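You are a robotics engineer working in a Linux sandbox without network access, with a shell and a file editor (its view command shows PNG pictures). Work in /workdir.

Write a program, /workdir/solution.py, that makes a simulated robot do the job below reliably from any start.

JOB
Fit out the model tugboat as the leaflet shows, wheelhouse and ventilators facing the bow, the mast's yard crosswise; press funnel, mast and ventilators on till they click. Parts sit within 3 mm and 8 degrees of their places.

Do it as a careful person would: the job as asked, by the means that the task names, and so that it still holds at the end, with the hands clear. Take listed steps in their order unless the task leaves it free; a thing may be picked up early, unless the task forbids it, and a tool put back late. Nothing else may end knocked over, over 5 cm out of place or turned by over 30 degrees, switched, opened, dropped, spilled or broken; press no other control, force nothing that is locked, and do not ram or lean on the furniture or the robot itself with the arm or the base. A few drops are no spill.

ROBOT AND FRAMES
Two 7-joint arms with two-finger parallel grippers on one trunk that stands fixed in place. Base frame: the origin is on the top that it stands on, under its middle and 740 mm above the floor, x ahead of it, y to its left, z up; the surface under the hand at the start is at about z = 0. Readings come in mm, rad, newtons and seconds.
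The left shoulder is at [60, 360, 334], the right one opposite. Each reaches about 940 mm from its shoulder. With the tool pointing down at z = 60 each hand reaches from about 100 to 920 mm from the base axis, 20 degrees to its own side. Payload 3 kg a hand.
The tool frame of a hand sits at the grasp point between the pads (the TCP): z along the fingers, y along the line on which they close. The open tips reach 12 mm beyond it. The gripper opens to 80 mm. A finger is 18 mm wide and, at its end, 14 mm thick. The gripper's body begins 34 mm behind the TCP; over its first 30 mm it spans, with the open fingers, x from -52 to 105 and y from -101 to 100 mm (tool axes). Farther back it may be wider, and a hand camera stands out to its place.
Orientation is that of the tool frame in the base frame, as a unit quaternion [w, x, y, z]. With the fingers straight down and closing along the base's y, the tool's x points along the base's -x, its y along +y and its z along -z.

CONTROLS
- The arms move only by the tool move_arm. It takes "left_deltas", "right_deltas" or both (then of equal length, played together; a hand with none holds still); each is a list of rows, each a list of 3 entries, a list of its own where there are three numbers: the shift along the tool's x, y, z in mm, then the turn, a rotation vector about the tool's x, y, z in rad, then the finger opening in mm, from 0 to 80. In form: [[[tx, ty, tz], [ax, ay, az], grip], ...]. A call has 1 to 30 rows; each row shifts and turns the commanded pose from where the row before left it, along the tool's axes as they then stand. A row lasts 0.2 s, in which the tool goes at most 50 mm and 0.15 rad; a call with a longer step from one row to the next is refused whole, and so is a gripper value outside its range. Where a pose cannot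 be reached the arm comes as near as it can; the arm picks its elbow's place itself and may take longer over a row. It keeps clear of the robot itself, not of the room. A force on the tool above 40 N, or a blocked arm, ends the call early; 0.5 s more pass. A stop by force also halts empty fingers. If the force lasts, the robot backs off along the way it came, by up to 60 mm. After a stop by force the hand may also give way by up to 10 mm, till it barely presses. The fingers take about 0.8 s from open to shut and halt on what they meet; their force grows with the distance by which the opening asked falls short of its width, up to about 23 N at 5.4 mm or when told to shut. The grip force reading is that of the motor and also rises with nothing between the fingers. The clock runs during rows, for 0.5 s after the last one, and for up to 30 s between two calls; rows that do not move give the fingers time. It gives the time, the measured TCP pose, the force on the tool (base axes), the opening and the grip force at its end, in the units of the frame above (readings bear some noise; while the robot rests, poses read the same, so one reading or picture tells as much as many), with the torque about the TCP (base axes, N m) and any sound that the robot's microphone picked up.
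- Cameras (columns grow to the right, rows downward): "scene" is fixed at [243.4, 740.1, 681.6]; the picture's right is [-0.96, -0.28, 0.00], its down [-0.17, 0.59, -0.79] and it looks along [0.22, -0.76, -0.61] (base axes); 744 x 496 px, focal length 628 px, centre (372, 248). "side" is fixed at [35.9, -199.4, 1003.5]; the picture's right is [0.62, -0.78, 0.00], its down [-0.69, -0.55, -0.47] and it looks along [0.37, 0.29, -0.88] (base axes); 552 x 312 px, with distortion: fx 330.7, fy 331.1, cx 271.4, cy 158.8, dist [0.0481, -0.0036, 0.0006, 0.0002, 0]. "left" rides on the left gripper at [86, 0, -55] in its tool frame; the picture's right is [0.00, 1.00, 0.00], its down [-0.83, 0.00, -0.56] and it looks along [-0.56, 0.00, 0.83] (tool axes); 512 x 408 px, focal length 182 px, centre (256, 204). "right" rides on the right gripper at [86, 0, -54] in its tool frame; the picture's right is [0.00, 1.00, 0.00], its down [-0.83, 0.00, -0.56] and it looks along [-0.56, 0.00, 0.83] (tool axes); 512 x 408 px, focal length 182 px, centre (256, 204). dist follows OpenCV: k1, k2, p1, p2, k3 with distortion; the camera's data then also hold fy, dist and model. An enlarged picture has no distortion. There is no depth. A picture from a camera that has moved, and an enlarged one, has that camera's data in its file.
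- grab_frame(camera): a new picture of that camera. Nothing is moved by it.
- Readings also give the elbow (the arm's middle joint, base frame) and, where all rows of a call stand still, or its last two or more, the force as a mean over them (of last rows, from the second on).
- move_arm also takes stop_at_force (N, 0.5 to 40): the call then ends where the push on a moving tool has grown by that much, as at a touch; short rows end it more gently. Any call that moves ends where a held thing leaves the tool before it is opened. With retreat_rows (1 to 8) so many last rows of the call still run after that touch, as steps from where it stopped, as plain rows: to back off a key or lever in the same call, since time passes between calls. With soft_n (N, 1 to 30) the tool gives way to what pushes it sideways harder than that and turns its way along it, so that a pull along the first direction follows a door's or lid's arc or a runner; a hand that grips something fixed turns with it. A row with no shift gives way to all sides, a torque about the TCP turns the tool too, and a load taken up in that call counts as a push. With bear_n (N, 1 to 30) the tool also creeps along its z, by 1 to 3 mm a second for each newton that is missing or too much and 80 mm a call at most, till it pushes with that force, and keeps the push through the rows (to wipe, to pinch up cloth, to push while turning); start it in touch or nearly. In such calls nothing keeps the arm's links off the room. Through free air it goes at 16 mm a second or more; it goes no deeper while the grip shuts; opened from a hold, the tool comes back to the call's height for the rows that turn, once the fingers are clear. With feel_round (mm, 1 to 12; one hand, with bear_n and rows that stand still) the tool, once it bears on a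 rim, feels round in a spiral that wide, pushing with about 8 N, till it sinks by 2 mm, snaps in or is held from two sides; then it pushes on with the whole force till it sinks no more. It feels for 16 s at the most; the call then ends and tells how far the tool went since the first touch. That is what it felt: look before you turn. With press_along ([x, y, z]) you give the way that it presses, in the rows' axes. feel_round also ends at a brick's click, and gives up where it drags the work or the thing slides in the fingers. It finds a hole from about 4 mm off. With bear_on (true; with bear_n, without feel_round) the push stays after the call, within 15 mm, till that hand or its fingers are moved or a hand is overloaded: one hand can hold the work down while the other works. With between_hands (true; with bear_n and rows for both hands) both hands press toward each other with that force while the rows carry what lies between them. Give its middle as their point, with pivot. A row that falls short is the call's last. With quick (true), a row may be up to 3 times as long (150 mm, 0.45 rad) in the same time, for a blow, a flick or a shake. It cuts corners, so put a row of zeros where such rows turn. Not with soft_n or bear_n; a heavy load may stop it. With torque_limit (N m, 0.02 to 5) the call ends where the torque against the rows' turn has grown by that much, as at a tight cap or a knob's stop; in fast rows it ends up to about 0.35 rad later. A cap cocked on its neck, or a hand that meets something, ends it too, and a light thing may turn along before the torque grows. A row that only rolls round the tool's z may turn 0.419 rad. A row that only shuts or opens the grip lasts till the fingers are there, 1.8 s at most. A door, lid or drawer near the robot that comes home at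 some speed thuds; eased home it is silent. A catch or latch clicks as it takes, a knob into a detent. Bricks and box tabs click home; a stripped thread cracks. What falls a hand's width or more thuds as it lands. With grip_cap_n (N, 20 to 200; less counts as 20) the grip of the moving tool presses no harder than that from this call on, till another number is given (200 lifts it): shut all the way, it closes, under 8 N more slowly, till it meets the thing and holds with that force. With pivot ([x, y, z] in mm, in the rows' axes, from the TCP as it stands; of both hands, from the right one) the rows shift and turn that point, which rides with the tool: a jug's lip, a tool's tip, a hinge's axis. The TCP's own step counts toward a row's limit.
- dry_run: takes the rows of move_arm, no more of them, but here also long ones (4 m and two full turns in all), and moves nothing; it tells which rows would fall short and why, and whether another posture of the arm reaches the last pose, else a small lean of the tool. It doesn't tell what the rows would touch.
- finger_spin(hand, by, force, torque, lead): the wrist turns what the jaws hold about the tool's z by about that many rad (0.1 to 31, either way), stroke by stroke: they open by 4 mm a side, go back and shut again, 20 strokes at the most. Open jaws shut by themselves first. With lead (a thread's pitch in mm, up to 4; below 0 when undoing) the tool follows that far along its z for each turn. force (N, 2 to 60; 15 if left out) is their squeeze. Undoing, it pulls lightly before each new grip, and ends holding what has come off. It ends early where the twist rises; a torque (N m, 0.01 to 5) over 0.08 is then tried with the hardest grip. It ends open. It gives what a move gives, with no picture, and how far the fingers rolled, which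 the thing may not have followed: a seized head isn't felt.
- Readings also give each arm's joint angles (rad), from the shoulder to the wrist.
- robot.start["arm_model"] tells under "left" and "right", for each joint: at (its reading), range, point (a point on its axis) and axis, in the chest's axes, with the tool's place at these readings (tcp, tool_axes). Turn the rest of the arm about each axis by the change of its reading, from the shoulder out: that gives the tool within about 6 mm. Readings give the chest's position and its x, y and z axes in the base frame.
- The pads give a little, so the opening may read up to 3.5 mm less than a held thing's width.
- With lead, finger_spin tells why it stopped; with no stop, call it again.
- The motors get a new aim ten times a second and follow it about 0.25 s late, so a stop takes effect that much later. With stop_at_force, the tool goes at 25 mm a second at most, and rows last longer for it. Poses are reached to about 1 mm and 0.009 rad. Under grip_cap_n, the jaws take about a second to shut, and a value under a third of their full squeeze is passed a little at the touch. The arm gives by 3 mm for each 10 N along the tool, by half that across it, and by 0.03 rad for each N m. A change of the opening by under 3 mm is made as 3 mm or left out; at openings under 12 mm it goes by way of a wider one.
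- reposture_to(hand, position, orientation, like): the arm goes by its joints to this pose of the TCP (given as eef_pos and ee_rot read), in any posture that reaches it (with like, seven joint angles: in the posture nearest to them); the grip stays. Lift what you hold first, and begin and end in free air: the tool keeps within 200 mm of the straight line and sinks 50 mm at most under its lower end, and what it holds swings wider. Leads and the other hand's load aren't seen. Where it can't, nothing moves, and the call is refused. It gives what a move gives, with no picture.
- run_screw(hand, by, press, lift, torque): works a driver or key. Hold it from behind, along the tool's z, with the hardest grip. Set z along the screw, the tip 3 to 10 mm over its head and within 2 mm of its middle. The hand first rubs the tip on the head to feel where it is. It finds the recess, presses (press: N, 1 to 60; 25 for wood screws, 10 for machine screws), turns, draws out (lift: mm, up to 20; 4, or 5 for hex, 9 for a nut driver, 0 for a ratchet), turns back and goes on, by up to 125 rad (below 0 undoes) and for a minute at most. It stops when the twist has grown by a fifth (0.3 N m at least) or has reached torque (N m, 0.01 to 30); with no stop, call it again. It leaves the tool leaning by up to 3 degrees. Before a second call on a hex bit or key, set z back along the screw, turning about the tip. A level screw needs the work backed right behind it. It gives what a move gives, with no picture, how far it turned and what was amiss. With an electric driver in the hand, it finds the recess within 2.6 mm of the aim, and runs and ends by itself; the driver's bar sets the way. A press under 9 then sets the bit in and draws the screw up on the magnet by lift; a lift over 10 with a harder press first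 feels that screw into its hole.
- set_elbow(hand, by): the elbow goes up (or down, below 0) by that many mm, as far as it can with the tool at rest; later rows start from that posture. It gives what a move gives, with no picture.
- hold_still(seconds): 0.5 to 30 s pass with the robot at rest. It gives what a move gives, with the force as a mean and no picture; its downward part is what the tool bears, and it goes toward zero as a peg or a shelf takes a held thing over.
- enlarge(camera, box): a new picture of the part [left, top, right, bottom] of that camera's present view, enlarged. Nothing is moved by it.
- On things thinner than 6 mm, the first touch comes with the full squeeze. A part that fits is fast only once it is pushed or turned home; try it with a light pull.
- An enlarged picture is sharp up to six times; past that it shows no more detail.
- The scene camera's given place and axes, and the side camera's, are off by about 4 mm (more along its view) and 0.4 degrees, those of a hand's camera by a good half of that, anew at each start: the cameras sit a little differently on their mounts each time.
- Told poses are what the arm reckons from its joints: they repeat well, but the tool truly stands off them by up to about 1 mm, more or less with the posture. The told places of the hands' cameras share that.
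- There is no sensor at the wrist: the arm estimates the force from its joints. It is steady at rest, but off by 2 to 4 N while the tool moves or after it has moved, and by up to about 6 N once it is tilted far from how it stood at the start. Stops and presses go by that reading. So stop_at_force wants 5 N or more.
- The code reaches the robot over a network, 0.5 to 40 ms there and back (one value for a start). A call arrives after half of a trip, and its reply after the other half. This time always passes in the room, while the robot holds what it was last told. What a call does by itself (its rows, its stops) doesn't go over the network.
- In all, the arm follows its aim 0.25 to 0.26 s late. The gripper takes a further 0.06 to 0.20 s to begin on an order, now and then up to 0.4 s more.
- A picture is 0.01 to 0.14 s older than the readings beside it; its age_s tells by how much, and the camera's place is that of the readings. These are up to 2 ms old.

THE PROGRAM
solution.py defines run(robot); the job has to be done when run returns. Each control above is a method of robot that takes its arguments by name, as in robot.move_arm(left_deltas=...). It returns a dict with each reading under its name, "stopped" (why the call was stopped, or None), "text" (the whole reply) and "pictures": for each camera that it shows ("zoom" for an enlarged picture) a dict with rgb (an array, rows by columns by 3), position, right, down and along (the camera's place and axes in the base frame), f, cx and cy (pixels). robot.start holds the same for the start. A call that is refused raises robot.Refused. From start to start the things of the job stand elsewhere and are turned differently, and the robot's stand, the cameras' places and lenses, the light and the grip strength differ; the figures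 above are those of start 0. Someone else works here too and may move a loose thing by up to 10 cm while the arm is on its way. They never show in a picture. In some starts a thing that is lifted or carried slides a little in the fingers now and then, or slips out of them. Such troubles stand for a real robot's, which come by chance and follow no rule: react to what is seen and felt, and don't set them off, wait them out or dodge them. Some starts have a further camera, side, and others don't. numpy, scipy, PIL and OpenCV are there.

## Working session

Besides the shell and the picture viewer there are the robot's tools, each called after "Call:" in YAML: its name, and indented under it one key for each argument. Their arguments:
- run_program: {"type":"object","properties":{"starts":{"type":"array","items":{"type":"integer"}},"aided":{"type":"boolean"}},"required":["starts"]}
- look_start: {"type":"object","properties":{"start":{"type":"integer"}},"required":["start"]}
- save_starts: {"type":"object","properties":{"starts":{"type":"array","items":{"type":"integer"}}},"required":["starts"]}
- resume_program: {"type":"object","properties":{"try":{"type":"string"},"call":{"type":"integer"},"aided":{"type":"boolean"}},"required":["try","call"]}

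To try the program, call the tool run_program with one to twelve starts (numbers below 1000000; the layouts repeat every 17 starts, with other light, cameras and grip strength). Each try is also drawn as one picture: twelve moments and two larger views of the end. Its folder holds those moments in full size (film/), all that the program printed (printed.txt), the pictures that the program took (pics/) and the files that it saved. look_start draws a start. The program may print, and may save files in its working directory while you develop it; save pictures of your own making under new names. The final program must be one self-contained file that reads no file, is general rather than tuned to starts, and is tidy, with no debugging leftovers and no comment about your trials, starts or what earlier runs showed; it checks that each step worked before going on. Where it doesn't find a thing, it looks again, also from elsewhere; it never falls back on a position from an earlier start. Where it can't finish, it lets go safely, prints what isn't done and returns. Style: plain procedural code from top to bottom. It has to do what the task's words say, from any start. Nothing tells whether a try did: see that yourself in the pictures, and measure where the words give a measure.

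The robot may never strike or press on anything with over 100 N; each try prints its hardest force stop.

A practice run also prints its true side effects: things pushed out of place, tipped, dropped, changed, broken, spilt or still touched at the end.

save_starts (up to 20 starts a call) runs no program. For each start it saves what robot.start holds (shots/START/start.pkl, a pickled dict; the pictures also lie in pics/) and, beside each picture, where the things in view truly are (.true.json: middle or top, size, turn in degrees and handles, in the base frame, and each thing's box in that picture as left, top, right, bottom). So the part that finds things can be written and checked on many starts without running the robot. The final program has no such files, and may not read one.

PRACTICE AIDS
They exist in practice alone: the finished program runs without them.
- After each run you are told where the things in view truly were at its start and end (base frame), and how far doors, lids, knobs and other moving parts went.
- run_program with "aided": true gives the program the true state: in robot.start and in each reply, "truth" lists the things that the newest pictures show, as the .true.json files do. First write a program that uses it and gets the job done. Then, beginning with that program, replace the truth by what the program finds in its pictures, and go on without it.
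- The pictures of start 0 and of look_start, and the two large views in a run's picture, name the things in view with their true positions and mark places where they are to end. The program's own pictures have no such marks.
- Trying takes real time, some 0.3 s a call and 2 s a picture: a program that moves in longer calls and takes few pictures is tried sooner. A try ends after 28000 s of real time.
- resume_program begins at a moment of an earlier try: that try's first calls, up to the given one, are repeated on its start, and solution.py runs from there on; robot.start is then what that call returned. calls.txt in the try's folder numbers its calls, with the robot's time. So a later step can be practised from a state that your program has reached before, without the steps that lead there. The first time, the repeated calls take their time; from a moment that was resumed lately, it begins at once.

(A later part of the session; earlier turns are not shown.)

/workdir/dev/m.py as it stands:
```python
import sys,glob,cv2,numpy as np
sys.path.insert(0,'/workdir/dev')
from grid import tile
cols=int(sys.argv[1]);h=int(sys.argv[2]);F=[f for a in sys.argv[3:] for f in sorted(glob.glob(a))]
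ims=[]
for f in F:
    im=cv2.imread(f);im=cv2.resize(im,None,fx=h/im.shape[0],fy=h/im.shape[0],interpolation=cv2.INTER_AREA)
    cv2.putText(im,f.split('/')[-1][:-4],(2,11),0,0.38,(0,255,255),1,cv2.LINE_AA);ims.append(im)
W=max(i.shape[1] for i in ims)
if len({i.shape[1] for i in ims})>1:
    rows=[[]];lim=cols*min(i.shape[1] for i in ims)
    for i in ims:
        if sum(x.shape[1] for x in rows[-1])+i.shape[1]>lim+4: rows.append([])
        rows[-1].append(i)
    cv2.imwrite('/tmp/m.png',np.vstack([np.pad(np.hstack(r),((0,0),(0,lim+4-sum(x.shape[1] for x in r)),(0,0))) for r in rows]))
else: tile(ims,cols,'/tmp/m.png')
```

```bash
cd /workdir; cat src/80_handle.py src/90_run.py
```

```text
# ---------------------------------------------------------------- taking a part and putting it on

FORCES = (14, 19, 24, 30)  # the pushes in N that are tried till a part clicks


def home_in(robot, hand, goal):
    """Moves the tool to a pose near by, and again by what it fell short; False if it meets something."""
    for _ in range(3):
        if glide(robot, hand, goal, 5, stop_at_force=10):
            return False
        if np.linalg.norm((tool_pose(hand) - goal)[:3, 3]) < 0.35:
            break
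    note("home_in", inverse(goal) @ tool_pose(hand))  #DEV
    return True


def match_in_hand(kind, held, view, reaches, slack):
    """Fits a part between the pads to a view; returns a score from 0 to 1 and its pose in the tool frame."""
    shape, (fingers, tool) = SHAPES[kind], view["hands"][0]
    freedom = leeway((slack, 0.4, slack), np.array((2, 4, 2)) * slack + 1, tool)
    pose, share = fit(shape, tool @ held, [view], riders(kind, tool @ held), reaches, freedom, 0.001)
    held = inverse(tool) @ pose
    pads = distances(fingers, carry(held, shape["skin"]))[:, [0, 3]].min(0)
    return share * agreement(kind, pose, [view]) ** 0.15 / (1 + ((np.abs(pads + 0.5) / 5) ** 4).sum()), held


def slides(kind, held, count):
    """Poses that a part may have slid or turned into between the pads."""
    spins = 25 if kind in ("vent", "mast") else 4
    for x, z, swung, spun in np.random.normal(size=(count, 4)) * (6, 6, 12, spins) * (np.random.random((count, 4)) < 0.6):
        yield shift(x, 0, z) @ turn(Y, swung) @ held @ turn(Z, spun)


def find_in_hand(kind, held, view):
    """The best match of a part that may have slid in the fingers."""
    score, held = match_in_hand(kind, held, view, (2, 1.5, 1, 0.6), 0.6)
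    for attempt in range(5):
        rough = best_of(match_in_hand(kind, start, view, (4, 3, 2, 1), 2) for start in slides(kind, held, 8 if score > 0.75 else 30))[1]
        better, slid = match_in_hand(kind, rough, view, (1.5, 1, 0.6), 1)
        if better > score + 0.03 + 0.007 * gap_between(kind, held, slid):
            score, held = better, slid
        elif score > 0.65:
            break
    return score, held


def look_in_hand(robot, hand, name):
    """Notes how a part sits between the fingers now, unless the boat hides it; returns how sure that is and how far it has slid."""
    kind, before = kind_of(name), LOAD[name]
    shares = covered(kind, tool_pose(hand) @ before, tool_pose(hand), things(name))
    if shares.sum() > 0.6:
        note("in hand hidden", shares)  #DEV
        return 1, 0
    for margin in (10, 22, 10):
        last = LOAD[name]
        view = look(robot, hand, surround(SHAPES[kind], tool_pose(hand) @ last, margin))
        view["hands"] += [other for other, share in zip(things(name), shares) if share]
        score, LOAD[name] = find_in_hand(kind, last, view)
        note("in hand", name, score, gap_between(kind, last, LOAD[name]), inverse(last) @ LOAD[name], LOAD[name])  #DEV
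        show(name + "_hand", [view], [(SHAPES[kind], view["tool"] @ LOAD[name])])  #DEV
        if score > 0.55 and gap_between(kind, last, LOAD[name]) < 5:
            break
    return score, gap_between(kind, before, LOAD[name])


def sits_firm(robot, hand, name):
    """Whether a part is seen to sit between the fingers as it did before."""
    score, slid = look_in_hand(robot, hand, name)
    return score > 0.45 and slid < 3.5


def look_before_taking(robot, hand, name):
    """Notes the pose of a part as this hand sees it; returns the view."""
    kind, last = kind_of(name), PLACES[name]
    view = look(robot, hand, surround(SHAPES[kind], last, 20))
    pose, share = refit(SHAPES[kind], last, [view], things(name), leeway((3, 3, 0), (0, 0, 2)), AROUND)
    note("before taking", share, agreement(kind, pose, [view], things(name)), inverse(last) @ pose)  #DEV
    show(name + "_take", [view], things())  #DEV
    if share < (0.45 if agreement(kind, pose, [view], things(name)) > 0.2 else 0.7) or gap_between(kind, last, pose) > 8:
        raise Setback("it is no longer there")
    PLACES[name] = pose
    return view


def take(robot, name, move):
    """Picks a part up, looking at it again on the way."""
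    hand, grasp, shape = move["hand"], move["grasp"], SHAPES[kind_of(name)]
    TRIED.append(PLACES[name] @ grasp)
    set_grip(robot, hand, move["opening"])
    if not travel(robot, hand, move["posture"]):
        raise Setback("the arm does not get there")
    views = [look_before_taking(robot, hand, name)]
    if glide(robot, hand, PLACES[name] @ grasp @ shift(0, 0, -30), 4, stop_at_force=TOUCH):
        raise Setback("the fingers met something")
    views.append(look(robot, hand, surround(shape, PLACES[name], 8)))
    pose, share = fit(shape, PLACES[name], views, things(name), (2, 1.5, 1, 0.6), leeway((1, 1, 0.5), 1.5), 0.2)
    note("near", name, share, inverse(PLACES[name]) @ pose)  #DEV
    show(name + "_near", views[-1:], [(shape, pose)], things(name))  #DEV
    if min(share, fit(shape, pose, views[1:], things(name), (0.6,), leeway(0.3, 0.3), 0.2)[1]) < 0.35:
        raise Setback("it is no longer there")
    PLACES[name] = pose
    if not home_in(robot, hand, pose @ grasp @ shift(0, 0, -28)) or glide(robot, hand, pose @ grasp, 2, stop_at_force=TOUCH):
        glide(robot, hand, tool_pose(hand) @ shift(0, 0, -1))
        if (inverse(tool_pose(hand)) @ pose @ grasp)[2, 3] > 4:
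            raise Setback("the fingers met something")
    off = inverse(PLACES[name] @ grasp) @ tool_pose(hand)
    note("grasp off", off)  #DEV
    show(name + "_open", [look(robot, hand, surround(shape, pose, 8))], [(shape, pose)], things(name))  #DEV
    set_grip(robot, hand, 0)
    if not -5 < NOW[hand + "_finger_gap"] - move["width"] < 7:
        set_grip(robot, hand, move["opening"])
        raise Setback("it is not between the fingers as it should be")
    LOAD[name] = inverse(grasp @ shift(off[0, 3], 0, off[2, 3]) @ turn(Y, np.degrees(rotvec(off[:3, :3])[1])))
    glide(robot, hand, shift(0, 0, 60) @ tool_pose(hand), 8)
    look_in_hand(robot, hand, name)


def open_edges(hand, tool, name, seat):
    """The points on a carrier's edges near a seat that the camera sees past the held part."""
    carrier = carrier_of(name)
    shape, others = SHAPES[carrier], things(name, carrier) + [(SHAPES[kind_of(name)], tool @ LOAD[name])]
    points = shape["edge"][visible_edges(shape, PLACES[carrier], view_from(hand, tool), others)]
    away = np.linalg.norm(points - seat[:3, 3], axis=1)
    return points[(away < 75) | (away.argsort().argsort() < 100)]


def look_at_seat(robot, hand, name, seat, views):
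    """Adds a view of what a part is to go on, as far as the part leaves it open, and notes where that is."""
    points = carry(PLACES[carrier_of(name)], open_edges(hand, tool_pose(hand), name, seat))
    view = look(robot, hand, np.r_[points - 8, points + 8] if len(points) else None)
    held = view["tool"] @ LOAD[name]
    views.append(dict(view, hands=view["hands"] + [(SHAPES[kind_of(name)], held)] + riders(name, held)))
    if not find_carrier(name, views, AROUND[:1] if views[1:] else AROUND):
        FITTED.pop(carrier_of(name), None)
        raise Setback("the boat is not as it was seen")


def can_glide(hand, goal, margin):
    """Whether the arm can take the tool straight to a pose near by."""
    tools, surroundings = np.array([shift(*part * (goal - tool_pose(hand))[:3, 3]) @ tool_pose(hand) for part in (0.5, 1)]), scene(*LOAD)
    postures, reached = solve(hand, tools, np.tile(posture_of(hand), (2, 1)), 14)
    return (reached.all() and np.isfinite(strain(hand, postures)).all() and arm_clearance(hand, postures, surroundings).min() > 15
            and all(tool_clearance(hand, tool, surroundings, margin) >= margin for tool in tools))


def line_up(robot, hand, name, seat):
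    """From above a seat, looks at the boat and brings the held part just over its pegs; False if it slides or touches."""
    above, views = tool_pose(hand), []
    asides = [shift(*carry(turn(Z, angle), (60, 0, 10))) @ above for angle in range(0, 360, 45)]
    asides.sort(key=lambda tool: -(np.linalg.norm(open_edges(hand, tool, name, seat) - seat[:3, 3], axis=1) < 90).sum())
    for aside in islice((tool for tool in asides if can_glide(hand, tool, 12)), 1):
        glide(robot, hand, aside, 15)
        look_at_seat(robot, hand, name, seat, views)
        glide(robot, hand, above, 15)
    for rise in (18, 12):
        if not sits_firm(robot, hand, name):
            return False
        look_at_seat(robot, hand, name, seat, views)
        if not home_in(robot, hand, shift(0, 0, rise) @ PLACES[carrier_of(name)] @ seat @ inverse(LOAD[name])):
            return False
    return True


def listen(name):
    """Notes whether the last call made a part click."""
    if any(line.startswith("heard") and ("snap" in line or "click" in line) for line in NOW["text"].splitlines()):
        CLICKED.add(name)


def push_down(robot, hand, name, force, **options):
    """Presses straight down on a part with a force, unless it has clicked home, and eases off again."""
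    if name not in CLICKED:
        rows, down = [[[0, 0, 0], [0, 0, 0], ARMS[hand]["grip"]]] * 12, -tool_pose(hand)[2, :3]
        stopped = act(robot.move_arm, **{hand + "_deltas": rows}, bear_n=force, press_along=down.tolist(), **options)
        listen(name)
        if not stopped:  # the arm's aim stays as far below the tool as the arm has given way
            glide(robot, hand, shift(0, 0, force * (0.23 + 0.25 * down[2] ** 2)) @ tool_pose(hand))


def height_over(hand, goal):
    return (tool_pose(hand) - goal)[2, 3]


def press_on(robot, hand, name, seat):
    """Lowers the held part onto its pegs and presses it home; False if it stays up on them or has turned."""
    goal = seat @ inverse(LOAD[name])
    glide(robot, hand, shift(0, 0, -2) @ goal, 1.5, stop_at_force=TOUCH)
    listen(name)
    note("down", (tool_pose(hand) - goal)[:3, 3])  #DEV
    if name not in CLICKED and not (sits_firm(robot, hand, name) and misfit(name, tool_pose(hand) @ LOAD[name])[1] < 5):
        return False
    if 1.5 < height_over(hand, goal) < 7:
        push_down(robot, hand, name, 14)
    if height_over(hand, goal) > 4:
        push_down(robot, hand, name, 10, feel_round=3)
    for force in FORCES if kind_of(name) in CLICKING else ():
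        if -3 < height_over(hand, goal) < 4:
            push_down(robot, hand, name, force)
    look_in_hand(robot, hand, name)
    note("pressed", name in CLICKED, (tool_pose(hand) - goal)[:3, 3], inverse(seat) @ tool_pose(hand) @ LOAD[name])  #DEV
    return name in CLICKED or height_over(hand, seat @ inverse(LOAD[name])) < 3.5


def held_width(hand):
    return round(NOW[hand + "_finger_gap"] + 1)


def let_go(robot, hand, name, pose, height):
    """Opens the fingers round a part that now rests in a pose, rises to a height if the hand sank lower, and draws back."""
    LOAD.pop(name)
    note_place(name, pose)
    raised = shift(0, 0, max(1, height - tool_pose(hand)[2, 3])) @ tool_pose(hand)
    set_grip(robot, hand, min(80, best_opening(kind_of(name), pose, inverse(pose) @ raised, held_width(hand), scene(name))[0]))
    glide(robot, hand, raised, 5)
    draw_back(robot, hand, 50)


def carry_over(robot, hand, name, goals, slack):
    """Takes the held part over the first of the goals that leaves room for the hand, give or take slack; returns that goal."""
    surroundings = scene(name)
    usable = [goal for goal in goals if room_to_put(shift(0, 0, slack) @ goal @ inverse(LOAD[name]), held_width(hand), surroundings) > 0]
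    if not usable:
        raise Setback("it has slid too far in the fingers")
    ways = [way_down(goal @ inverse(LOAD[name])) for goal in usable[:40]]
    way = travel_to_best(robot, ways, 3.0 * (np.arange(len(ways)) > 0) + [view_cost(way[0]) for way in ways], [hand])[1]
    return way[0] @ LOAD[name]


def put_on(robot, hand, name, goal):
    """Carries the held part to its seat and puts it on."""
    carrier = carrier_of(name)
    seat = inverse(PLACES[carrier]) @ goal
    for _ in range(4):
        goal = carry_over(robot, hand, name, [PLACES[carrier] @ seat] + seats(name), 1.2)
        seat = inverse(PLACES[carrier]) @ goal
        if line_up(robot, hand, name, seat) and press_on(robot, hand, name, PLACES[carrier] @ seat):
            goal = PLACES[carrier] @ seat
            return let_go(robot, hand, name, goal, (goal @ inverse(LOAD[name]))[2, 3])
        glide(robot, hand, shift(0, 0, 35) @ tool_pose(hand), 3, stop_at_force=BUMP)
        look_in_hand(robot, hand, name)
    raise Setback("it does not go on")


def put_down(robot, hand, name, poses, slack=4):
    """Carries the held part to one of the poses in which it can rest and sets it down, from slack above at the most."""
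    for _ in range(3):
        pose = carry_over(robot, hand, name, poses, slack)
        if look_in_hand(robot, hand, name)[1] < 3.5:
            break
    goal = pose @ inverse(LOAD[name])
    if not glide(robot, hand, shift(0, 0, 10) @ goal, 8, stop_at_force=TOUCH):
        glide(robot, hand, shift(0, 0, -1.5) @ goal, 1.5, stop_at_force=6)
    let_go(robot, hand, name, pose, goal[2, 3] + slack)


def reach_with_tips(robot, name, ways, costs):
    """Brings the shut fingers down by the best of some ways; returns the hand and the way, as this hand sees it."""
    for hand in HANDS:
        opening = ARMS[hand]["grip"]
        set_grip(robot, hand, 0)
        if holding(hand):
            set_grip(robot, hand, max(opening, 30))
            raise Setback("the fingers are not clear")
    hand, way = travel_to_best(robot, ways, costs)
    TRIED.append(way[-2])
    last = PLACES[name]
    look_before_taking(robot, hand, name)
    way = [shift(*(PLACES[name] - last)[:3, 3]) @ tool for tool in way]
    if not glide(robot, hand, shift(0, 0, 5) @ way[-2], 3, stop_at_force=TOUCH):
        glide(robot, hand, shift(0, 0, -2) @ way[-2], 1, stop_at_force=5)
    return hand, way


def press_from_above(robot, name):
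    """Presses a part that stands on its peg home with the fingertips."""
    tools = list(fingertip_poses(carry(PLACES[name], (0, 0, SHAPES[kind_of(name)]["corners"][:, 2].max()))))
    hand, way = reach_with_tips(robot, name, [[tool, tool @ shift(0, 0, -70)] for tool, _ in tools], np.array([3 * cost for _, cost in tools]))
    listen(name)
    for force in FORCES if -1.8 < height_over(hand, way[0]) < 4 else ():
        push_down(robot, hand, name, force)
    glide(robot, hand, shift(0, 0, 5) @ way[0])
    glide(robot, hand, way[1], 8)


def push_aside(robot, name):
    """Pushes a part into the open with the fingertips just above the ground."""
    hand, (end, start, _) = reach_with_tips(robot, name, *ways_to_push(name))
    step = (end - start)[:3, 3]
    note("push", name, start, step, height_over(hand, start))  #DEV
    if height_over(hand, start) < 3.5:
        glide(robot, hand, shift(0, 0, 1.5) @ tool_pose(hand))
        glide(robot, hand, shift(*step) @ tool_pose(hand), 3, stop_at_force=BUMP)
        glide(robot, hand, shift(*-5 * unit(step)) @ tool_pose(hand))
        PLACES[name] = shift(*0.6 * step) @ PLACES[name]
    draw_back(robot, hand, 70)
# ---------------------------------------------------------------- the job

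def free_hands(robot):
    """After a setback: sets a held part down, if it can where it was taken, and draws back from what is near."""
    for hand in HANDS:
        for name in list(LOAD) if holding(hand) else ():
            for slack in (4, 12, 30):
                with suppress(Setback, robot.Refused):
                    if LOAD:
                        put_down(robot, hand, name, [PLACES[name]] + stands(name)[0], slack)
            with suppress(Setback):
                if LOAD:
                    glide(robot, hand, shift(0, 0, -tool_pose(hand)[2, 3]) @ tool_pose(hand), 10, stop_at_force=6)
                    let_go(robot, hand, name, tool_pose(hand) @ LOAD[name], 0)
        if not parked(hand) and tool_clearance(hand, tool_pose(hand), scene(), 20) < 20:
            draw_back(robot, hand, 45)


def take_stock(robot):
    """Finds the boat and all loose parts anew."""
    loose = [name for name in PARTS if name not in FITTED]
    get_bearings(robot)
    for name in loose:
        PLACES.pop(name, None)
    find_parts(robot, loose)


def make_room(robot, name):
    """For a part that cannot be taken where it lies: moves a loose neighbour away, or else pushes the part itself."""
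    near = cKDTree(carry(PLACES[name], SHAPES[kind_of(name)]["dots"]))
    for other in [other for other in PARTS if other in PLACES and other not in (name, *FITTED)]:
        if near.query(carry(PLACES[other], SHAPES[kind_of(other)]["dots"]))[0].min() < 35 and inspect(robot, other):
            move = plan(other, PLACES[other], stands(other)[0], 3)
            if move:
                take(robot, other, move)
                return put_down(robot, move["hand"], other, [move["goal"]])
    push_aside(robot, name)


def advance(robot, name, attempt):
    """Does the next step with a part whose pose is known; True if it is in its place after that."""
    if name not in CLICKED and not in_place(name):
        move = next_move(name, attempt)
        note("move", name, move and {k: fmt(v) for k, v in move.items() if k != "posture"})  #DEV
        if not move:
            make_room(robot, name)
            return False
        take(robot, name, move)
        if not move["final"]:
            put_down(robot, move["hand"], name, [move["goal"]])
            return False
        put_on(robot, move["hand"], name, move["goal"])
        view = look(robot, move["hand"], surround(SHAPES[kind_of(name)], PLACES[name], 35))
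        if not sits_right(name, [view], AROUND[:1]) and name not in CLICKED:
            return False
    if kind_of(name) in CLICKING and name not in CLICKED:
        press_from_above(robot, name)
    return name in CLICKED or kind_of(name) not in CLICKING


def fit_part(robot, name):
    """Works at a part till it sits in its place, looking anew before each step; True if it does."""
    setbacks, carrier = 0, carrier_of(name)
    TRIED.clear()
    FITTED.pop(name, None)
    for attempt in range(15):
        try:
            if "hull" not in PLACES or setbacks == 4:
                setbacks = 0
                take_stock(robot)
            if not supported(name) and not fit_part(robot, carrier):
                break
            if name in PLACES:
                inspect(robot, name)
            find_parts(robot, [name])
            if name not in PLACES or advance(robot, name, attempt):
                break
        except (Setback, robot.Refused) as setback:
            print(f"{name}: {setback}")
            note("SETBACK", name, setback)  #DEV
            setbacks += 1
            with suppress(Setback, robot.Refused):
                free_hands(robot)
    if name in PLACES and supported(name) and (name in CLICKED or in_place(name)):
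        FITTED[name] = inverse(PLACES[carrier]) @ PLACES[name]
    return name in FITTED


def run(robot):
    try: main(robot)  #DEV
    except Exception as e:  #DEV
        import traceback; note(traceback.format_exc()); print("CRASH", repr(e)[:80])  #DEV
def main(robot):  #DEV
    NOW.update(robot.start)
    if NOW["time"] > 5: NOW.update(pickle.load(open("/workdir/shots/%d/start.pkl" % resume_state()["start"], "rb")))  #DEV
    for hand in HANDS:
        ARMS[hand] = dict(learn_joints(hand), **learn_camera(hand), grip=80)
    if robot.start["time"] > 5: resume_hook(robot)  #DEV
    for name in PARTS:
        if name in FITTED: continue  #DEV
        fit_part(robot, name)
        if DEVLOG.get("only"): return  #DEV
    for name in PARTS:  # what does not click only sits on its pegs, so see that it still does
        if name in FITTED and kind_of(name) not in CLICKING:
            fit_part(robot, name)
    for hand in HANDS:
        with suppress(Setback, robot.Refused):
            park(robot, hand)
    undone = [f"{name} is not in its place" for name in PARTS if not (name in FITTED and supported(name) and in_place(name, 3, 8))]
    undone += [f"{name} was not heard to click" for name in FITTED if kind_of(name) in CLICKING and name not in CLICKED]
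    print("Not done: " + "; ".join(undone) if undone else "The tugboat is fitted out.")
```

```bash
cd /workdir/dev; cat sm.sh lg.sh; ls ../runs | tail -12; N=60 ./sm.sh 024 | cut -c1-200
```

```text
#!/bin/bash
# sm.sh runprefix : compact summary of anomalies
for d in /workdir/runs/$1_start*; do echo "== $(basename $d) $(tail -1 $d/log.txt | awk '{print $1}')s: moves $(grep -c ' move ' $d/log.txt) surveys $(grep -c ' leaflet ' $d/log.txt) noway $(grep -c 'no way' $d/log.txt) pushes $(grep -c ' push ' $d/log.txt) feel $(grep -c 'feel_round' $d/log.txt) bumps $(grep ' ! ' $d/log.txt | grep -c "stop_at_force': 15")";
grep "SETBACK\|passed its limit\|blocked\|Traceback" $d/log.txt | sed "s/row [0-9]* ([a-z]* hand): //; s/(the readings.*after//; s/F \[.*\] g/g/" | cut -c1-150 | head -${N:-6}; done
#!/bin/bash
# lg.sh rundir [from-pattern]
grep -v '^ *[0-9]* ~' /workdir/runs/$1/log.txt | grep -v '^  File\|^    [a-z^]' | sed -n "/${2:-move}/,\$p" | grep -v "home_in\|grasp off" | grep -v "${X:-in hand\| carrier [dha]\| near \|before tak}" | sed "s/'grasp.*'width'/w/; s/'goal.*'hand'//; s/'opening'/o/; s/'//g; s/row [0-9]* ([a-z]* hand): //; s/the force on the tool changed.*/touch/" | cut -c1-${W:-150}
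022_start10
022_start11
022_start13
022_start6
022_start7
023_start13
024_start31
024_start32
024_start40
024_start44
024_start45
024_start50
== 024_start31 1708s: moves 14 surveys 2 noway 0 pushes 0 feel 0 bumps 0
 890 SETBACK vent 2 the fingers met something
 914 SETBACK vent 2 the fingers met something
 931 SETBACK vent 2 it is no longer there
 956 SETBACK vent 2 the fingers met something
1325 SETBACK vent 2 the fingers met something
== 024_start32 2258s: moves 22 surveys 5 noway 0 pushes 2 feel 0 bumps 0
 416 SETBACK wheelhouse it is no longer there
1186 SETBACK vent 1 no arm gets there
1201 SETBACK vent 1 no arm gets there
1215 SETBACK vent 1 no arm gets there
1229 SETBACK vent 1 no arm gets there
1751 SETBACK vent 2 it has left the fingers
== 024_start40 1461s: moves 11 surveys 2 noway 0 pushes 0 feel 1 bumps 0
 957 SETBACK winch it is no longer there
== 024_start44 1089s: moves 10 surveys 1 noway 0 pushes 0 feel 0 bumps 0
== 024_start45 1422s: moves 13 surveys 3 noway 0 pushes 0 feel 0 bumps 0
 259 SETBACK deckhouse it has left the fingers
 983 SETBACK mast the fingers met something
1046 SETBACK mast it has slid too far in the fingers
1212 SETBACK mast it has slid too far in the fingers
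== 024_start50 1338s: moves 11 surveys 1 noway 0 pushes 0 feel 0 bumps 0
 634 ! mov r t464.6 [427.3 -1.7 127.1|-74.7 -73.3 -66.0] g 16.00 {'bear_n': 24} the force on the tool passed its limit at 40 N  
```

```bash
cd /workdir/dev; awk '$1>=860 && $1<=1400' ../runs/024_start31/log.txt | grep -v '^ *[0-9]* ~' | sed "s/'grasp.*'width'/w/; s/'goal.*'hand'//; s/'opening'/o/; s/'//g; s/row [0-9]* ([a-z]* hand): //; s/the force on the tool changed.*/touch/" | cut -c1-190 | head -90
```

```text
 865 carrier deckhouse 0.87 [-0.0 0.4 -0.1|0.2 0.1 0.4] lean 0.25 75.98
 865 after vent 1 0.91 0.73 0.19 0.73 [-0.3 0.1 -0.1|0.1 0.3 -0.7]
 875 inspect vent 2 0.61 [308.3 247.8 7.6|95.4 45.6 -97.8]
 876 move vent 2 {cost: 4.62, w: 13, o: 21, : right, final: True}
 883 before taking 0.51 0.61 [0.0 0.6 0.6|-0.1 -0.0 0.0]
 886 near vent 2 0.49 [0.2 -0.1 -0.4|-0.0 0.5 -0.0]
 888 home_in [0.1 0.3 0.1|0.2 -0.1 0.4]
 890 ! mov r t565.8 [298.8 234.7 22.9|-71.8 149.4 9.7] F [-0.4  0.2  1.4] g 20.90 {stop_at_force: 8} touch
 890 SETBACK vent 2 the fingers met something
 899 inspect vent 2 0.67 [308.8 247.7 7.6|95.7 45.8 -98.1]
 900 move vent 2 {cost: 6.59, w: 13, o: 21, : right, final: True}
 907 before taking 0.52 0.62 [0.0 0.0 0.4|-0.4 -0.0 0.0]
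 909 near vent 2 0.51 [0.3 -0.0 -0.2|-0.0 0.5 -0.0]
 911 home_in [0.1 0.3 -0.6|0.1 -0.0 0.3]
 913 ! mov r t589.2 [298.2 235.5 23.0|-71.9 149.4 9.7] F [ 0.5 -0.7  0.1] g 20.90 {stop_at_force: 8} touch
 914 SETBACK vent 2 the fingers met something
 923 inspect vent 2 0.66 [308.6 247.3 8.3|96.8 47.0 -97.0]
 924 move vent 2 {cost: 8.56, w: 13, o: 21, : right, final: True}
 931 before taking 0.44 0.61 [-0.0 -0.2 0.7|-0.3 -0.0 -0.0]
 931 SETBACK vent 2 it is no longer there
 940 inspect vent 2 0.69 [308.5 247.6 7.7|95.8 45.7 -98.0]
 942 move vent 2 {cost: 10.62, w: 13, o: 21, : right, final: True}
 948 before taking 0.53 0.61 [0.0 0.2 0.2|-0.4 -0.0 0.0]
 950 near vent 2 0.50 [0.2 -0.1 -0.3|-0.1 0.4 -0.1]
 952 home_in [0.0 0.5 0.3|-0.2 0.2 -0.0]
 955 ! mov r t629.5 [299.2 235.2 23.0|-71.2 149.6 10.0] F [ 0.4 -0.3  0.8] g 20.90 {stop_at_force: 8} touch
 956 SETBACK vent 2 the fingers met something
 972 mount left [ 86.17  -0.32 -57.86] 0.49
 973 board [302.66 -58.45   0.  ] -0.00 hull 318.64 [357.99 -57.76  76.  ] 0.01 0.66
 987 mount right [ 82.9   -3.09 -51.88] 0.50
 989 board [304.16 -60.45   0.  ] -0.00 hull 315.89 [359.11 -59.4   76.  ] 0.00 0.63
1014 leaflet 0.84 [174.9 0.7 0.0|0.0 0.0 0.0]
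1027 inspect lifeboat 0.54 [185.4 -220.1 9.1|-0.3 -0.3 -144.6]
1098 inspect lifeboat 0.29 [393.0 -30.7 77.3|-11.1 -4.9 -179.2]
1109 inspect lifeboat 0.36 [390.6 42.5 125.9|-170.0 2.8 9.1]
1180 inspect winch 0.53 [257.4 -200.4 7.9|0.6 -0.5 -155.9]
1193 inspect winch 0.27 [343.6 19.6 107.8|-81.7 79.8 60.0]
1211 inspect winch 0.33 [357.5 -127.4 80.6|-0.1 0.1 90.1]
1229 inspect winch 0.34 [351.8 21.1 106.5|-86.7 89.1 55.8]
1242 inspect mast 0.65 [498.5 -283.3 7.4|41.5 -74.8 10.1]
1303 inspect vent 2 0.57 [308.3 247.7 7.6|95.5 45.4 -97.7]
1310 inspect vent 2 0.62 [309.0 247.7 7.9|96.3 45.5 -97.0]
1311 move vent 2 {cost: 12.67, w: 13, o: 21, : right, final: True}
1319 before taking 0.50 0.61 [0.0 -0.1 1.0|-0.2 0.0 0.0]
1322 near vent 2 0.48 [0.5 0.0 -0.6|-0.1 0.1 -0.6]
1323 home_in [0.3 0.3 -0.1|-0.2 0.1 0.0]
1325 ! mov r t894.8 [297.9 234.5 23.5|-69.8 146.1 13.0] F [-0.4  1.   0.8] g 20.90 {stop_at_force: 8} touch
1325 SETBACK vent 2 the fingers met something
1336 inspect vent 2 0.67 [308.8 247.5 7.7|95.9 45.9 -98.1]
1338 move vent 2 {cost: 14.66, w: 13, o: 18, : right, final: True}
1345 before taking 0.53 0.63 [0.0 0.2 0.5|-0.5 -0.0 0.0]
1347 near vent 2 0.52 [0.4 -0.3 -0.4|0.0 0.4 0.1]
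1349 home_in [-0.3 0.6 0.1|0.1 -0.4 0.1]
1351 grasp off [-0.0 0.6 -0.2|-0.0 0.2 0.2]
1357 in hand vent 2 0.84 0.41 [0.2 0.2 -0.1|-0.3 -0.4 0.4] [-11.7 -0.1 11.2|143.8 -0.3 107.8]
1374 carrier deckhouse 0.85 [0.8 -0.6 0.2|0.3 -0.1 0.4] lean 0.59 75.88
1377 in hand vent 2 0.82 0.40 [-0.2 -0.1 0.2|-0.2 0.4 -0.0] [-11.5 -0.0 10.9|143.4 -0.4 108.2]
1377 carrier deckhouse 0.90 [0.3 -0.0 -0.0|0.2 -0.3 -0.1] lean 0.45 75.83
1380 home_in [-0.1 0.0 -0.1|0.4 0.2 0.2]
1381 in hand vent 2 0.82 0.09 [-0.1 -0.0 0.0|-0.0 0.1 -0.0] [-11.5 0.0 10.8|143.3 -0.4 108.3]
1382 carrier deckhouse 0.91 [0.2 0.0 -0.0|0.2 -0.1 -0.0] lean 0.59 75.78
1385 home_in [0.2 -0.1 -0.5|-0.1 -0.0 0.1]
1389 ! mov r t946.3 [345.3 -104.3 116.9|-80.7 -80.4 -59.6] F [0.8 2.7 4.2] g 11.90 {stop_at_force: 8} touch
1389 down [0.36 0.2  0.83]
1389 in hand vent 2 0.86 0.07 [-0.0 0.0 0.1|0.1 -0.0 0.2] [-11.4 -0.0 10.8|143.4 -0.6 108.4]
```

```bash
cd /workdir/dev; awk '$1>=1000 && $1<=1420' ../runs/024_start32/log.txt | grep -v '^ *[0-9]* ~' | sed "s/'grasp.*'width'/w/; s/'goal.*'hand'//; s/'opening'/o/; s/'//g; s/row [0-9]* ([a-z]* hand): //; s/the force on the tool changed.*/touch/" | cut -c1-190 | head -70
```

```text
1073 inspect vent 1 0.60 [91.5 -51.2 8.7|111.2 31.5 -110.4]
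1099 move vent 1 {cost: 1.81, w: 13, o: 21, : left, final: False}
1122 before taking 0.55 0.64 [-0.0 0.5 0.7|1.1 0.0 0.0]
1124 near vent 1 0.51 [0.4 -0.2 -0.1|-0.6 -0.2 -0.4]
1126 home_in [0.9 -0.5 0.2|-0.1 -0.3 -0.4]
1128 grasp off [-0.7 0.6 -0.3|-0.0 -0.2 0.0]
1134 in hand vent 1 0.69 0.86 [-0.5 -0.2 -0.2|0.4 1.6 0.2] [-7.7 0.2 2.6|79.6 1.5 160.5]
1146 in hand vent 1 0.67 0.25 [0.2 0.1 -0.1|0.2 -0.5 0.8] [-7.9 0.1 2.7|80.7 1.2 160.9]
1152 ! mov l t836.8 [154.0 -45.2 24.4|-71.5 -122.7 -25.2] F [ 2.4 -1.   3.5] g 12.10 {stop_at_force: 6} touch
1176 inspect vent 1 0.52 [155.4 -48.0 9.6|-90.6 53.5 89.8]
1181 move vent 1 None
1186 SETBACK vent 1 no arm gets there
1193 inspect vent 1 0.54 [155.4 -47.8 9.4|-90.6 53.4 89.7]
1197 move vent 1 None
1201 SETBACK vent 1 no arm gets there
1207 inspect vent 1 0.50 [155.4 -48.1 9.5|-90.5 53.1 89.8]
1211 move vent 1 None
1215 SETBACK vent 1 no arm gets there
1221 inspect vent 1 0.53 [155.4 -48.1 9.4|-90.4 53.4 89.9]
1224 move vent 1 None
1229 SETBACK vent 1 no arm gets there
1242 mount left [ 84.62   3.18 -52.59] 0.50
1244 board [303.04  -9.31   0.  ] -0.00 hull 316.33 [358.36  -9.09  76.  ] 0.01 0.70
1255 mount right [ 87.9   -0.9  -55.68] 0.52
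1257 board [306.13  -9.04   0.  ] -0.00 hull 321.92 [360.49  -9.04  76.  ] 0.00 0.62
1280 leaflet 0.85 [169.0 64.2 0.0|0.0 0.0 0.4]
1292 inspect lifeboat 0.78 [223.0 -115.8 9.1|-0.3 0.1 -81.8]
1302 inspect winch 0.74 [156.9 -168.6 6.0|8.7 -16.5 -55.6]
1312 inspect mast 0.67 [360.0 -301.1 16.2|-68.8 73.7 71.2]
1332 inspect vent 1 0.83 [222.3 148.4 17.0|38.8 83.4 -39.6]
1380 inspect vent 2 0.29 [333.1 54.2 115.9|51.7 -2.3 -32.4]
1386 carrier deckhouse 0.89 [0.5 0.2 -1.2|-0.2 -0.4 0.2] lean 0.26 75.13
1386 after vent 2 0.46 0.48 6.79 131.95 [-17.0 2.3 10.0|-81.5 50.6 -90.6]
1389 inspect vent 2 0.37 [375.6 -60.2 107.4|-44.3 83.8 109.1]
1397 inspect vent 2 0.57 [155.3 -48.1 8.4|-90.1 53.9 90.1]
1405 inspect vent 1 0.83 [222.4 148.5 17.0|38.8 83.5 -39.6]
1416 move vent 1 {cost: 5.29, w: 13, o: 18, : left, final: False}
```

```bash
cd /workdir/dev; ls ../runs/024_start31/ | grep -i "vent2" | head -40; awk '$1>=876 && $1<=895' ../runs/024_start31/log.txt | cut -c1-260; awk '$1>=1336 && $1<=1356' ../runs/024_start31/log.txt | cut -c1-260
```

```text
s032_vent2_inspect.jpg
s097_vent2_inspect.jpg
s098_vent2_take.jpg
s099_vent2_near.jpg
s101_vent2_inspect.jpg
s102_vent2_take.jpg
s103_vent2_near.jpg
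s105_vent2_inspect.jpg
s106_vent2_take.jpg
s108_vent2_inspect.jpg
s109_vent2_take.jpg
s110_vent2_near.jpg
s144_vent2_inspect.jpg
s146_vent2_inspect.jpg
s147_vent2_take.jpg
s148_vent2_near.jpg
s150_vent2_inspect.jpg
s151_vent2_take.jpg
s152_vent2_near.jpg
s153_vent2_open.jpg
s154_vent2_hand.jpg
s155_vent2_carrier.jpg
s156_vent2_hand.jpg
s157_vent2_carrier.jpg
s158_vent2_hand.jpg
s159_vent2_carrier.jpg
s160_vent2_hand.jpg
s161_vent2_hand.jpg
s162_vent2_carrier.jpg
s162_vent2_left.jpg
 876 move vent 2 {'cost': '4.62', 'grasp': '[-7.2 -0.0 14.1|-144.2 -0.0 -107.8]', 'width': '13', 'opening': '21', 'goal': '[344.7 -97.8 102.2|-0.2 0.2 90.3]', 'hand': 'right', 'final': 'True'}
 878 ~ mov r t553.1 [339.6 272.7 124.4|-0.0 -160.2 0.2] F [0.  0.5 0.7] g 20.90   
 880 ~ rep r t554.8 [369.4 223.0 153.4|-30.6 176.3 -7.0] F [0.5 0.1 0.6] g 20.90   
 881 ~ rep r t556.3 [288.6 222.5 113.2|-72.0 149.6 9.5] F [ 0.9 -0.1 -1.1] g 20.90   
 882 ~ mov r t558.0 [288.1 222.9 82.1|-71.3 150.3 9.6] F [ 1.2 -0.3 -0.5] g 20.90 {'stop_at_force': 15}  
 883 before taking 0.51 0.61 [0.0 0.6 0.6|-0.1 -0.0 0.0]
 885 ~ mov r t560.7 [294.6 230.6 44.7|-72.2 149.9 9.6] F [ 0.3 -0.3 -0.1] g 20.90 {'stop_at_force': 8}  
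 886 near vent 2 0.49 [0.2 -0.1 -0.4|-0.0 0.5 -0.0]
 887 ~ mov r t561.4 [295.9 229.8 42.0|-71.8 149.4 9.7] F [-1.2 -0.3  1.4] g 20.90 {'stop_at_force': 10}  
 887 ~ mov r t562.1 [294.8 230.7 41.6|-71.8 149.4 9.7] F [-1.7  0.1  1. ] g 20.90 {'stop_at_force': 10}  
 888 ~ mov r t562.8 [294.9 230.7 41.6|-71.0 149.6 9.7] F [-1.3  0.6  0.8] g 20.90 {'stop_at_force': 10}  
 888 home_in [0.1 0.3 0.1|0.2 -0.1 0.4]
 890 ! mov r t565.8 [298.8 234.7 22.9|-71.8 149.4 9.7] F [-0.4  0.2  1.4] g 20.90 {'stop_at_force': 8} row 13 (right hand): the force on the tool changed by as much as was asked; the commanded pose  
 890 ~ mov r t566.5 [297.7 234.7 23.8|-71.7 149.4 9.9] F [-0.1  0.2 -0.2] g 20.90   
 890 SETBACK vent 2 the fingers met something
 892 ~ mov r t568.9 [291.1 224.7 66.8|-71.7 149.4 9.9] F [-1.6 -0.7  0.5] g 20.90 {'stop_at_force': 15}  
 893 ~ mov r t570.2 [290.4 224.7 112.4|-71.7 149.4 9.9] F [-0.6 -0.2  0. ] g 20.90   
 895 ~ rep r t572.1 [296.4 192.5 131.9|-0.0 -179.9 -0.0] F [-0.3  1.  -1.4] g 20.90   
 895 ~ mov r t572.8 [296.8 192.4 132.1|0.2 -179.9 -0.0] F [ 0.3  0.8 -1.4] g 20.90 {'stop_at_force': 15}  
1336 inspect vent 2 0.67 [308.8 247.5 7.7|95.9 45.9 -98.1]
1338 move vent 2 {'cost': '14.66', 'grasp': '[-7.2 -0.0 14.1|-143.7 -0.5 -108.0]', 'width': '13', 'opening': '18', 'goal': '[343.6 -98.3 102.2|-0.6 0.5 89.9]', 'hand': 'right', 'final': 'True'}
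1341 ~ mov r t908.1 [298.2 273.3 131.1|-0.4 -179.9 0.4] F [ 0.5 -0.1  0.5] g 17.80   
1343 ~ rep r t910.2 [288.5 222.7 112.8|-71.4 150.0 9.0] F [-1.3  0.7 -0.1] g 17.80   
1344 ~ mov r t911.9 [288.2 222.4 83.4|-71.3 150.2 9.7] F [-0.1  0.  -0.9] g 17.80 {'stop_at_force': 15}  
1345 before taking 0.53 0.63 [0.0 0.2 0.5|-0.5 -0.0 0.0]
1347 ~ mov r t914.7 [295.4 230.7 44.2|-71.8 149.9 9.4] F [0.6 0.1 0.4] g 17.80 {'stop_at_force': 8}  
1347 near vent 2 0.52 [0.4 -0.3 -0.4|0.0 0.4 0.1]
1348 ~ mov r t915.5 [295.8 230.4 41.6|-71.7 149.9 9.4] F [1.3 0.2 0.1] g 17.80 {'stop_at_force': 10}  
1348 ~ mov r t916.2 [295.1 230.3 41.7|-72.2 149.0 9.9] F [0.6 0.2 0.5] g 17.80 {'stop_at_force': 10}  
1349 ~ mov r t916.9 [295.0 231.4 41.7|-71.5 149.2 9.7] F [ 0.5 -0.2  0.5] g 17.80 {'stop_at_force': 10}  
1349 home_in [-0.3 0.6 0.1|0.1 -0.4 0.1]
1351 ~ mov r t920.2 [299.4 236.9 14.9|-71.6 149.8 9.6] F [-0.4 -0.4  1.1] g 17.80 {'stop_at_force': 8}  
1351 grasp off [-0.0 0.6 -0.2|-0.0 0.2 0.2]
1353 ~ mov r t921.5 [299.4 236.9 14.9|-71.6 149.8 9.6] F [-0.3 -0.4  1.4] g 11.90   
1356 ~ mov r t923.6 [300.4 237.7 74.7|-71.6 149.8 9.6] F [ 0.1 -0.6 -0.6] g 11.90   
```

```bash
cd /workdir/dev; python3 m.py 3 400 ../runs/024_start31/s098_vent2_take.jpg ../runs/024_start31/s099_vent2_near.jpg ../runs/024_start31/s153_vent2_open.jpg
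```

```text
(no output)
```

View /tmp/m.png

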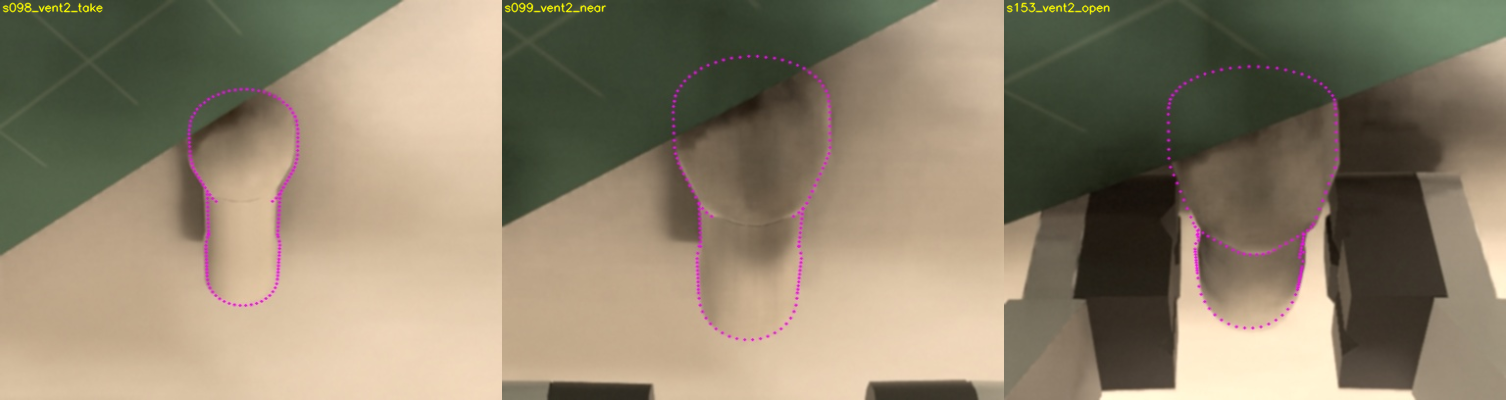

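```bash
cd /workdir/dev; awk '$1>=1400' ../runs/024_start32/log.txt | grep -v '^ *[0-9]* ~' | grep -v "home_in\|grasp off\| carrier \|near\|before tak" | sed "s/'grasp.*'width'/w/; s/'opening'/o/; s/'//g; s/row [0-9]* ([a-z]* hand): //; s/the force on the tool changed.*/touch/" | cut -c1-170 | grep -v "in hand" | head -60; awk '$1>=1060 && $1<=1100' ../runs/024_start32/log.txt | grep move
```

```text
1405 inspect vent 1 0.83 [222.4 148.5 17.0|38.8 83.5 -39.6]
1416 move vent 1 {cost: 5.29, w: 13, o: 18, goal: [339.7 -109.8 74.1|0.4 -0.2 -0.0], hand: left, final: False}
1472 ! mov l t1101.7 [330.0 -111.5 90.3|-138.3 -8.8 -107.1] F [-0.7  2.8  4. ] g 11.70 {stop_at_force: 6} touch
1493 inspect vent 1 0.76 [338.9 -109.4 74.2|0.2 0.1 -0.1]
1501 move vent 1 {cost: 1.35, w: 13, o: 27, goal: [344.7 -47.7 101.4|-0.2 0.2 89.8], hand: left, final: True}
1600 ! mov l t1199.2 [344.4 -53.1 117.8|-121.8 -106.7 -26.3] F [ 1.3 -0.5  3.7] g 12.10 {stop_at_force: 8} touch
1600 down [ 0.17 -0.19  0.73]
1611 ! mov l t1206.0 [344.6 -53.6 116.4|-121.7 -106.7 -26.7] F [-0.8  2.3 19. ] g 12.10 {bear_n: 19}  heard: snap
1613 pressed True [-0.13  0.11  1.03] [0.5 0.0 0.9|-0.2 -0.6 1.0]
1618 after vent 1 0.82 0.70 0.24 0.66 [-0.3 -0.1 -0.2|-0.3 0.5 0.3]
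1633 inspect vent 2 0.60 [155.4 -48.1 8.4|-90.6 53.1 89.7]
1637 move vent 2 None
1685 ! mov l t1276.4 [165.7 -63.6 23.0|169.1 44.8 -22.2] F [0.5 0.1 2.1] g 0.00 {stop_at_force: 5} touch
1685 push vent 2 [165.6 -63.4 22.2|168.8 45.2 -22.2] [-16.    27.71   0.  ] 0.75
1709 inspect vent 2 0.47 [142.9 -24.5 8.1|-90.7 52.5 90.5]
1719 move vent 2 {cost: 3.59, w: 13, o: 21, goal: [199.3 -22.2 15.5|-43.7 77.8 48.0], hand: left, final: False}
1751 ! rep l t1346.5 [261.5 -14.8 181.7|-122.7 -120.8 -10.5] F [ 0.1 -1.1  0.7] g 0.00  stopped (left hand): the held thing left the tool; the commanded pose is now the m
1751 SETBACK vent 2 it has left the fingers
1775 leaflet 0.84 [168.7 64.2 0.0|0.0 0.0 0.4]
1793 inspect vent 2 0.75 [268.2 9.6 17.4|15.8 89.5 -15.1]
1798 move vent 2 {cost: 1.51, w: 13, o: 27, goal: [207.3 7.1 15.5|67.0 65.4 -71.2], hand: right, final: False}
1811 ! mov r t1412.7 [273.2 8.2 24.0|165.8 -28.8 45.2] F [ 0.8  0.6 -0.8] g 27.00 {stop_at_force: 8} touch
1830 ! mov r t1429.4 [207.5 3.0 24.7|108.9 -110.2 30.2] F [ 0.8  1.  -0.3] g 12.10 {stop_at_force: 6} touch
1849 inspect vent 2 0.74 [206.7 8.1 16.7|68.8 68.4 -70.7]
1851 move vent 2 {cost: 3.28, w: 13, o: 27, goal: [374.3 -48.2 102.4|0.2 0.2 89.8], hand: left, final: True}
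1900 down [-0.32 -0.92 -0.23]
1910 ! mov l t1510.0 [375.5 -56.1 115.2|-84.1 -85.4 -56.6] F [-0.8  2.4 18.7] g 11.90 {bear_n: 19}  heard: snap
1912 pressed True [-0.02 -0.72 -1.33] [-0.2 0.1 -1.3|0.3 -1.1 -0.3]
1916 after vent 2 0.82 0.62 0.62 1.00 [0.0 0.1 -0.6|0.5 -0.1 0.9]
1925 inspect winch 0.73 [156.7 -168.6 6.0|8.6 -16.4 -55.6]
1926 move winch {cost: 4.20, w: 34, o: 48, goal: [360.1 -89.6 75.9|0.2 -0.5 89.9], hand: left, final: True}
1996 down [ 0.1  -0.29  0.37]
2000 pressed False [ 0.1  -0.29  0.37] [0.0 -0.0 0.4|0.1 -0.7 0.1]
2004 after winch 0.74 0.55 0.50 2.60 [-0.3 0.1 -0.3|0.3 2.6 -0.2]
2013 inspect lifeboat 0.79 [224.9 -116.0 9.1|0.2 -0.1 -81.8]
2016 move lifeboat {cost: 1.39, w: 24, o: 38, goal: [360.0 -132.0 75.1|-0.0 0.2 89.9], hand: left, final: True}
2055 down [ 0.2   0.08 -0.18]
2057 pressed False [ 0.2   0.08 -0.18] [0.1 -0.6 -0.5|-0.1 -0.1 0.1]
2062 after lifeboat 0.76 0.71 1.15 0.37 [-0.3 -0.8 -0.8|-0.2 -0.1 0.3]
2071 inspect mast 0.71 [358.9 -301.0 16.4|-72.5 -68.1 -65.4]
2091 move mast {cost: 2.53, w: 12.50, o: 26.50, goal: [216.5 -199.4 16.9|-64.7 -77.1 -68.0], hand: left, final: False}
2133 ! mov l t1711.9 [212.9 -173.6 25.8|-128.1 117.0 -9.9] F [0.3 0.8 4.6] g 10.90 {stop_at_force: 6} touch
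2147 inspect mast 0.60 [218.2 -199.1 17.1|-73.3 71.9 74.7]
2149 move mast {cost: 3.71, w: 12.50, o: 26.50, goal: [359.0 97.4 75.9|-0.6 0.5 -90.2], hand: left, final: True}
2205 ! mov l t1769.9 [361.4 105.8 104.1|71.9 -75.5 62.7] F [1.5 2.7 1.5] g 10.90 {stop_at_force: 8} touch
2205 down [ 0.55 -0.17  1.34]
2212 ! mov l t1773.6 [361.2 105.7 102.8|71.7 -75.3 63.0] F [-0.5  3.6 12.4] g 10.90 {bear_n: 14}  heard: snap
2215 pressed True [ 0.35 -0.27  0.14] [-2.0 0.4 0.1|-0.0 1.5 0.0]
2221 after mast 0.78 0.67 0.49 0.69 [-1.0 0.0 -0.1|0.2 0.6 -0.2]
2236 after deckhouse 0.81 0.50 0.48 0.31 [-0.5 -0.0 0.2|-0.1 0.1 -0.3]
2242 after wheelhouse 0.77 0.70 1.24 1.11 [-0.0 0.3 -1.1|0.0 1.1 -0.2]
2248 after winch 0.70 0.72 1.86 1.00 [-0.0 -0.1 -1.9|-1.0 0.3 -0.1]
2254 after lifeboat 0.94 0.59 0.49 2.42 [0.9 -0.3 -0.2|0.2 -2.4 0.2]
1099 move vent 1 {'cost': '1.81', 'grasp': '[-7.3 -0.2 5.2|-81.4 -1.0 -159.1]', 'width': '13', 'opening': '21', 'goal': '[155.4 -47.6 15.5|-86.3 51.1 93.4]', 'hand': 'left', 'final': 'False'}
```

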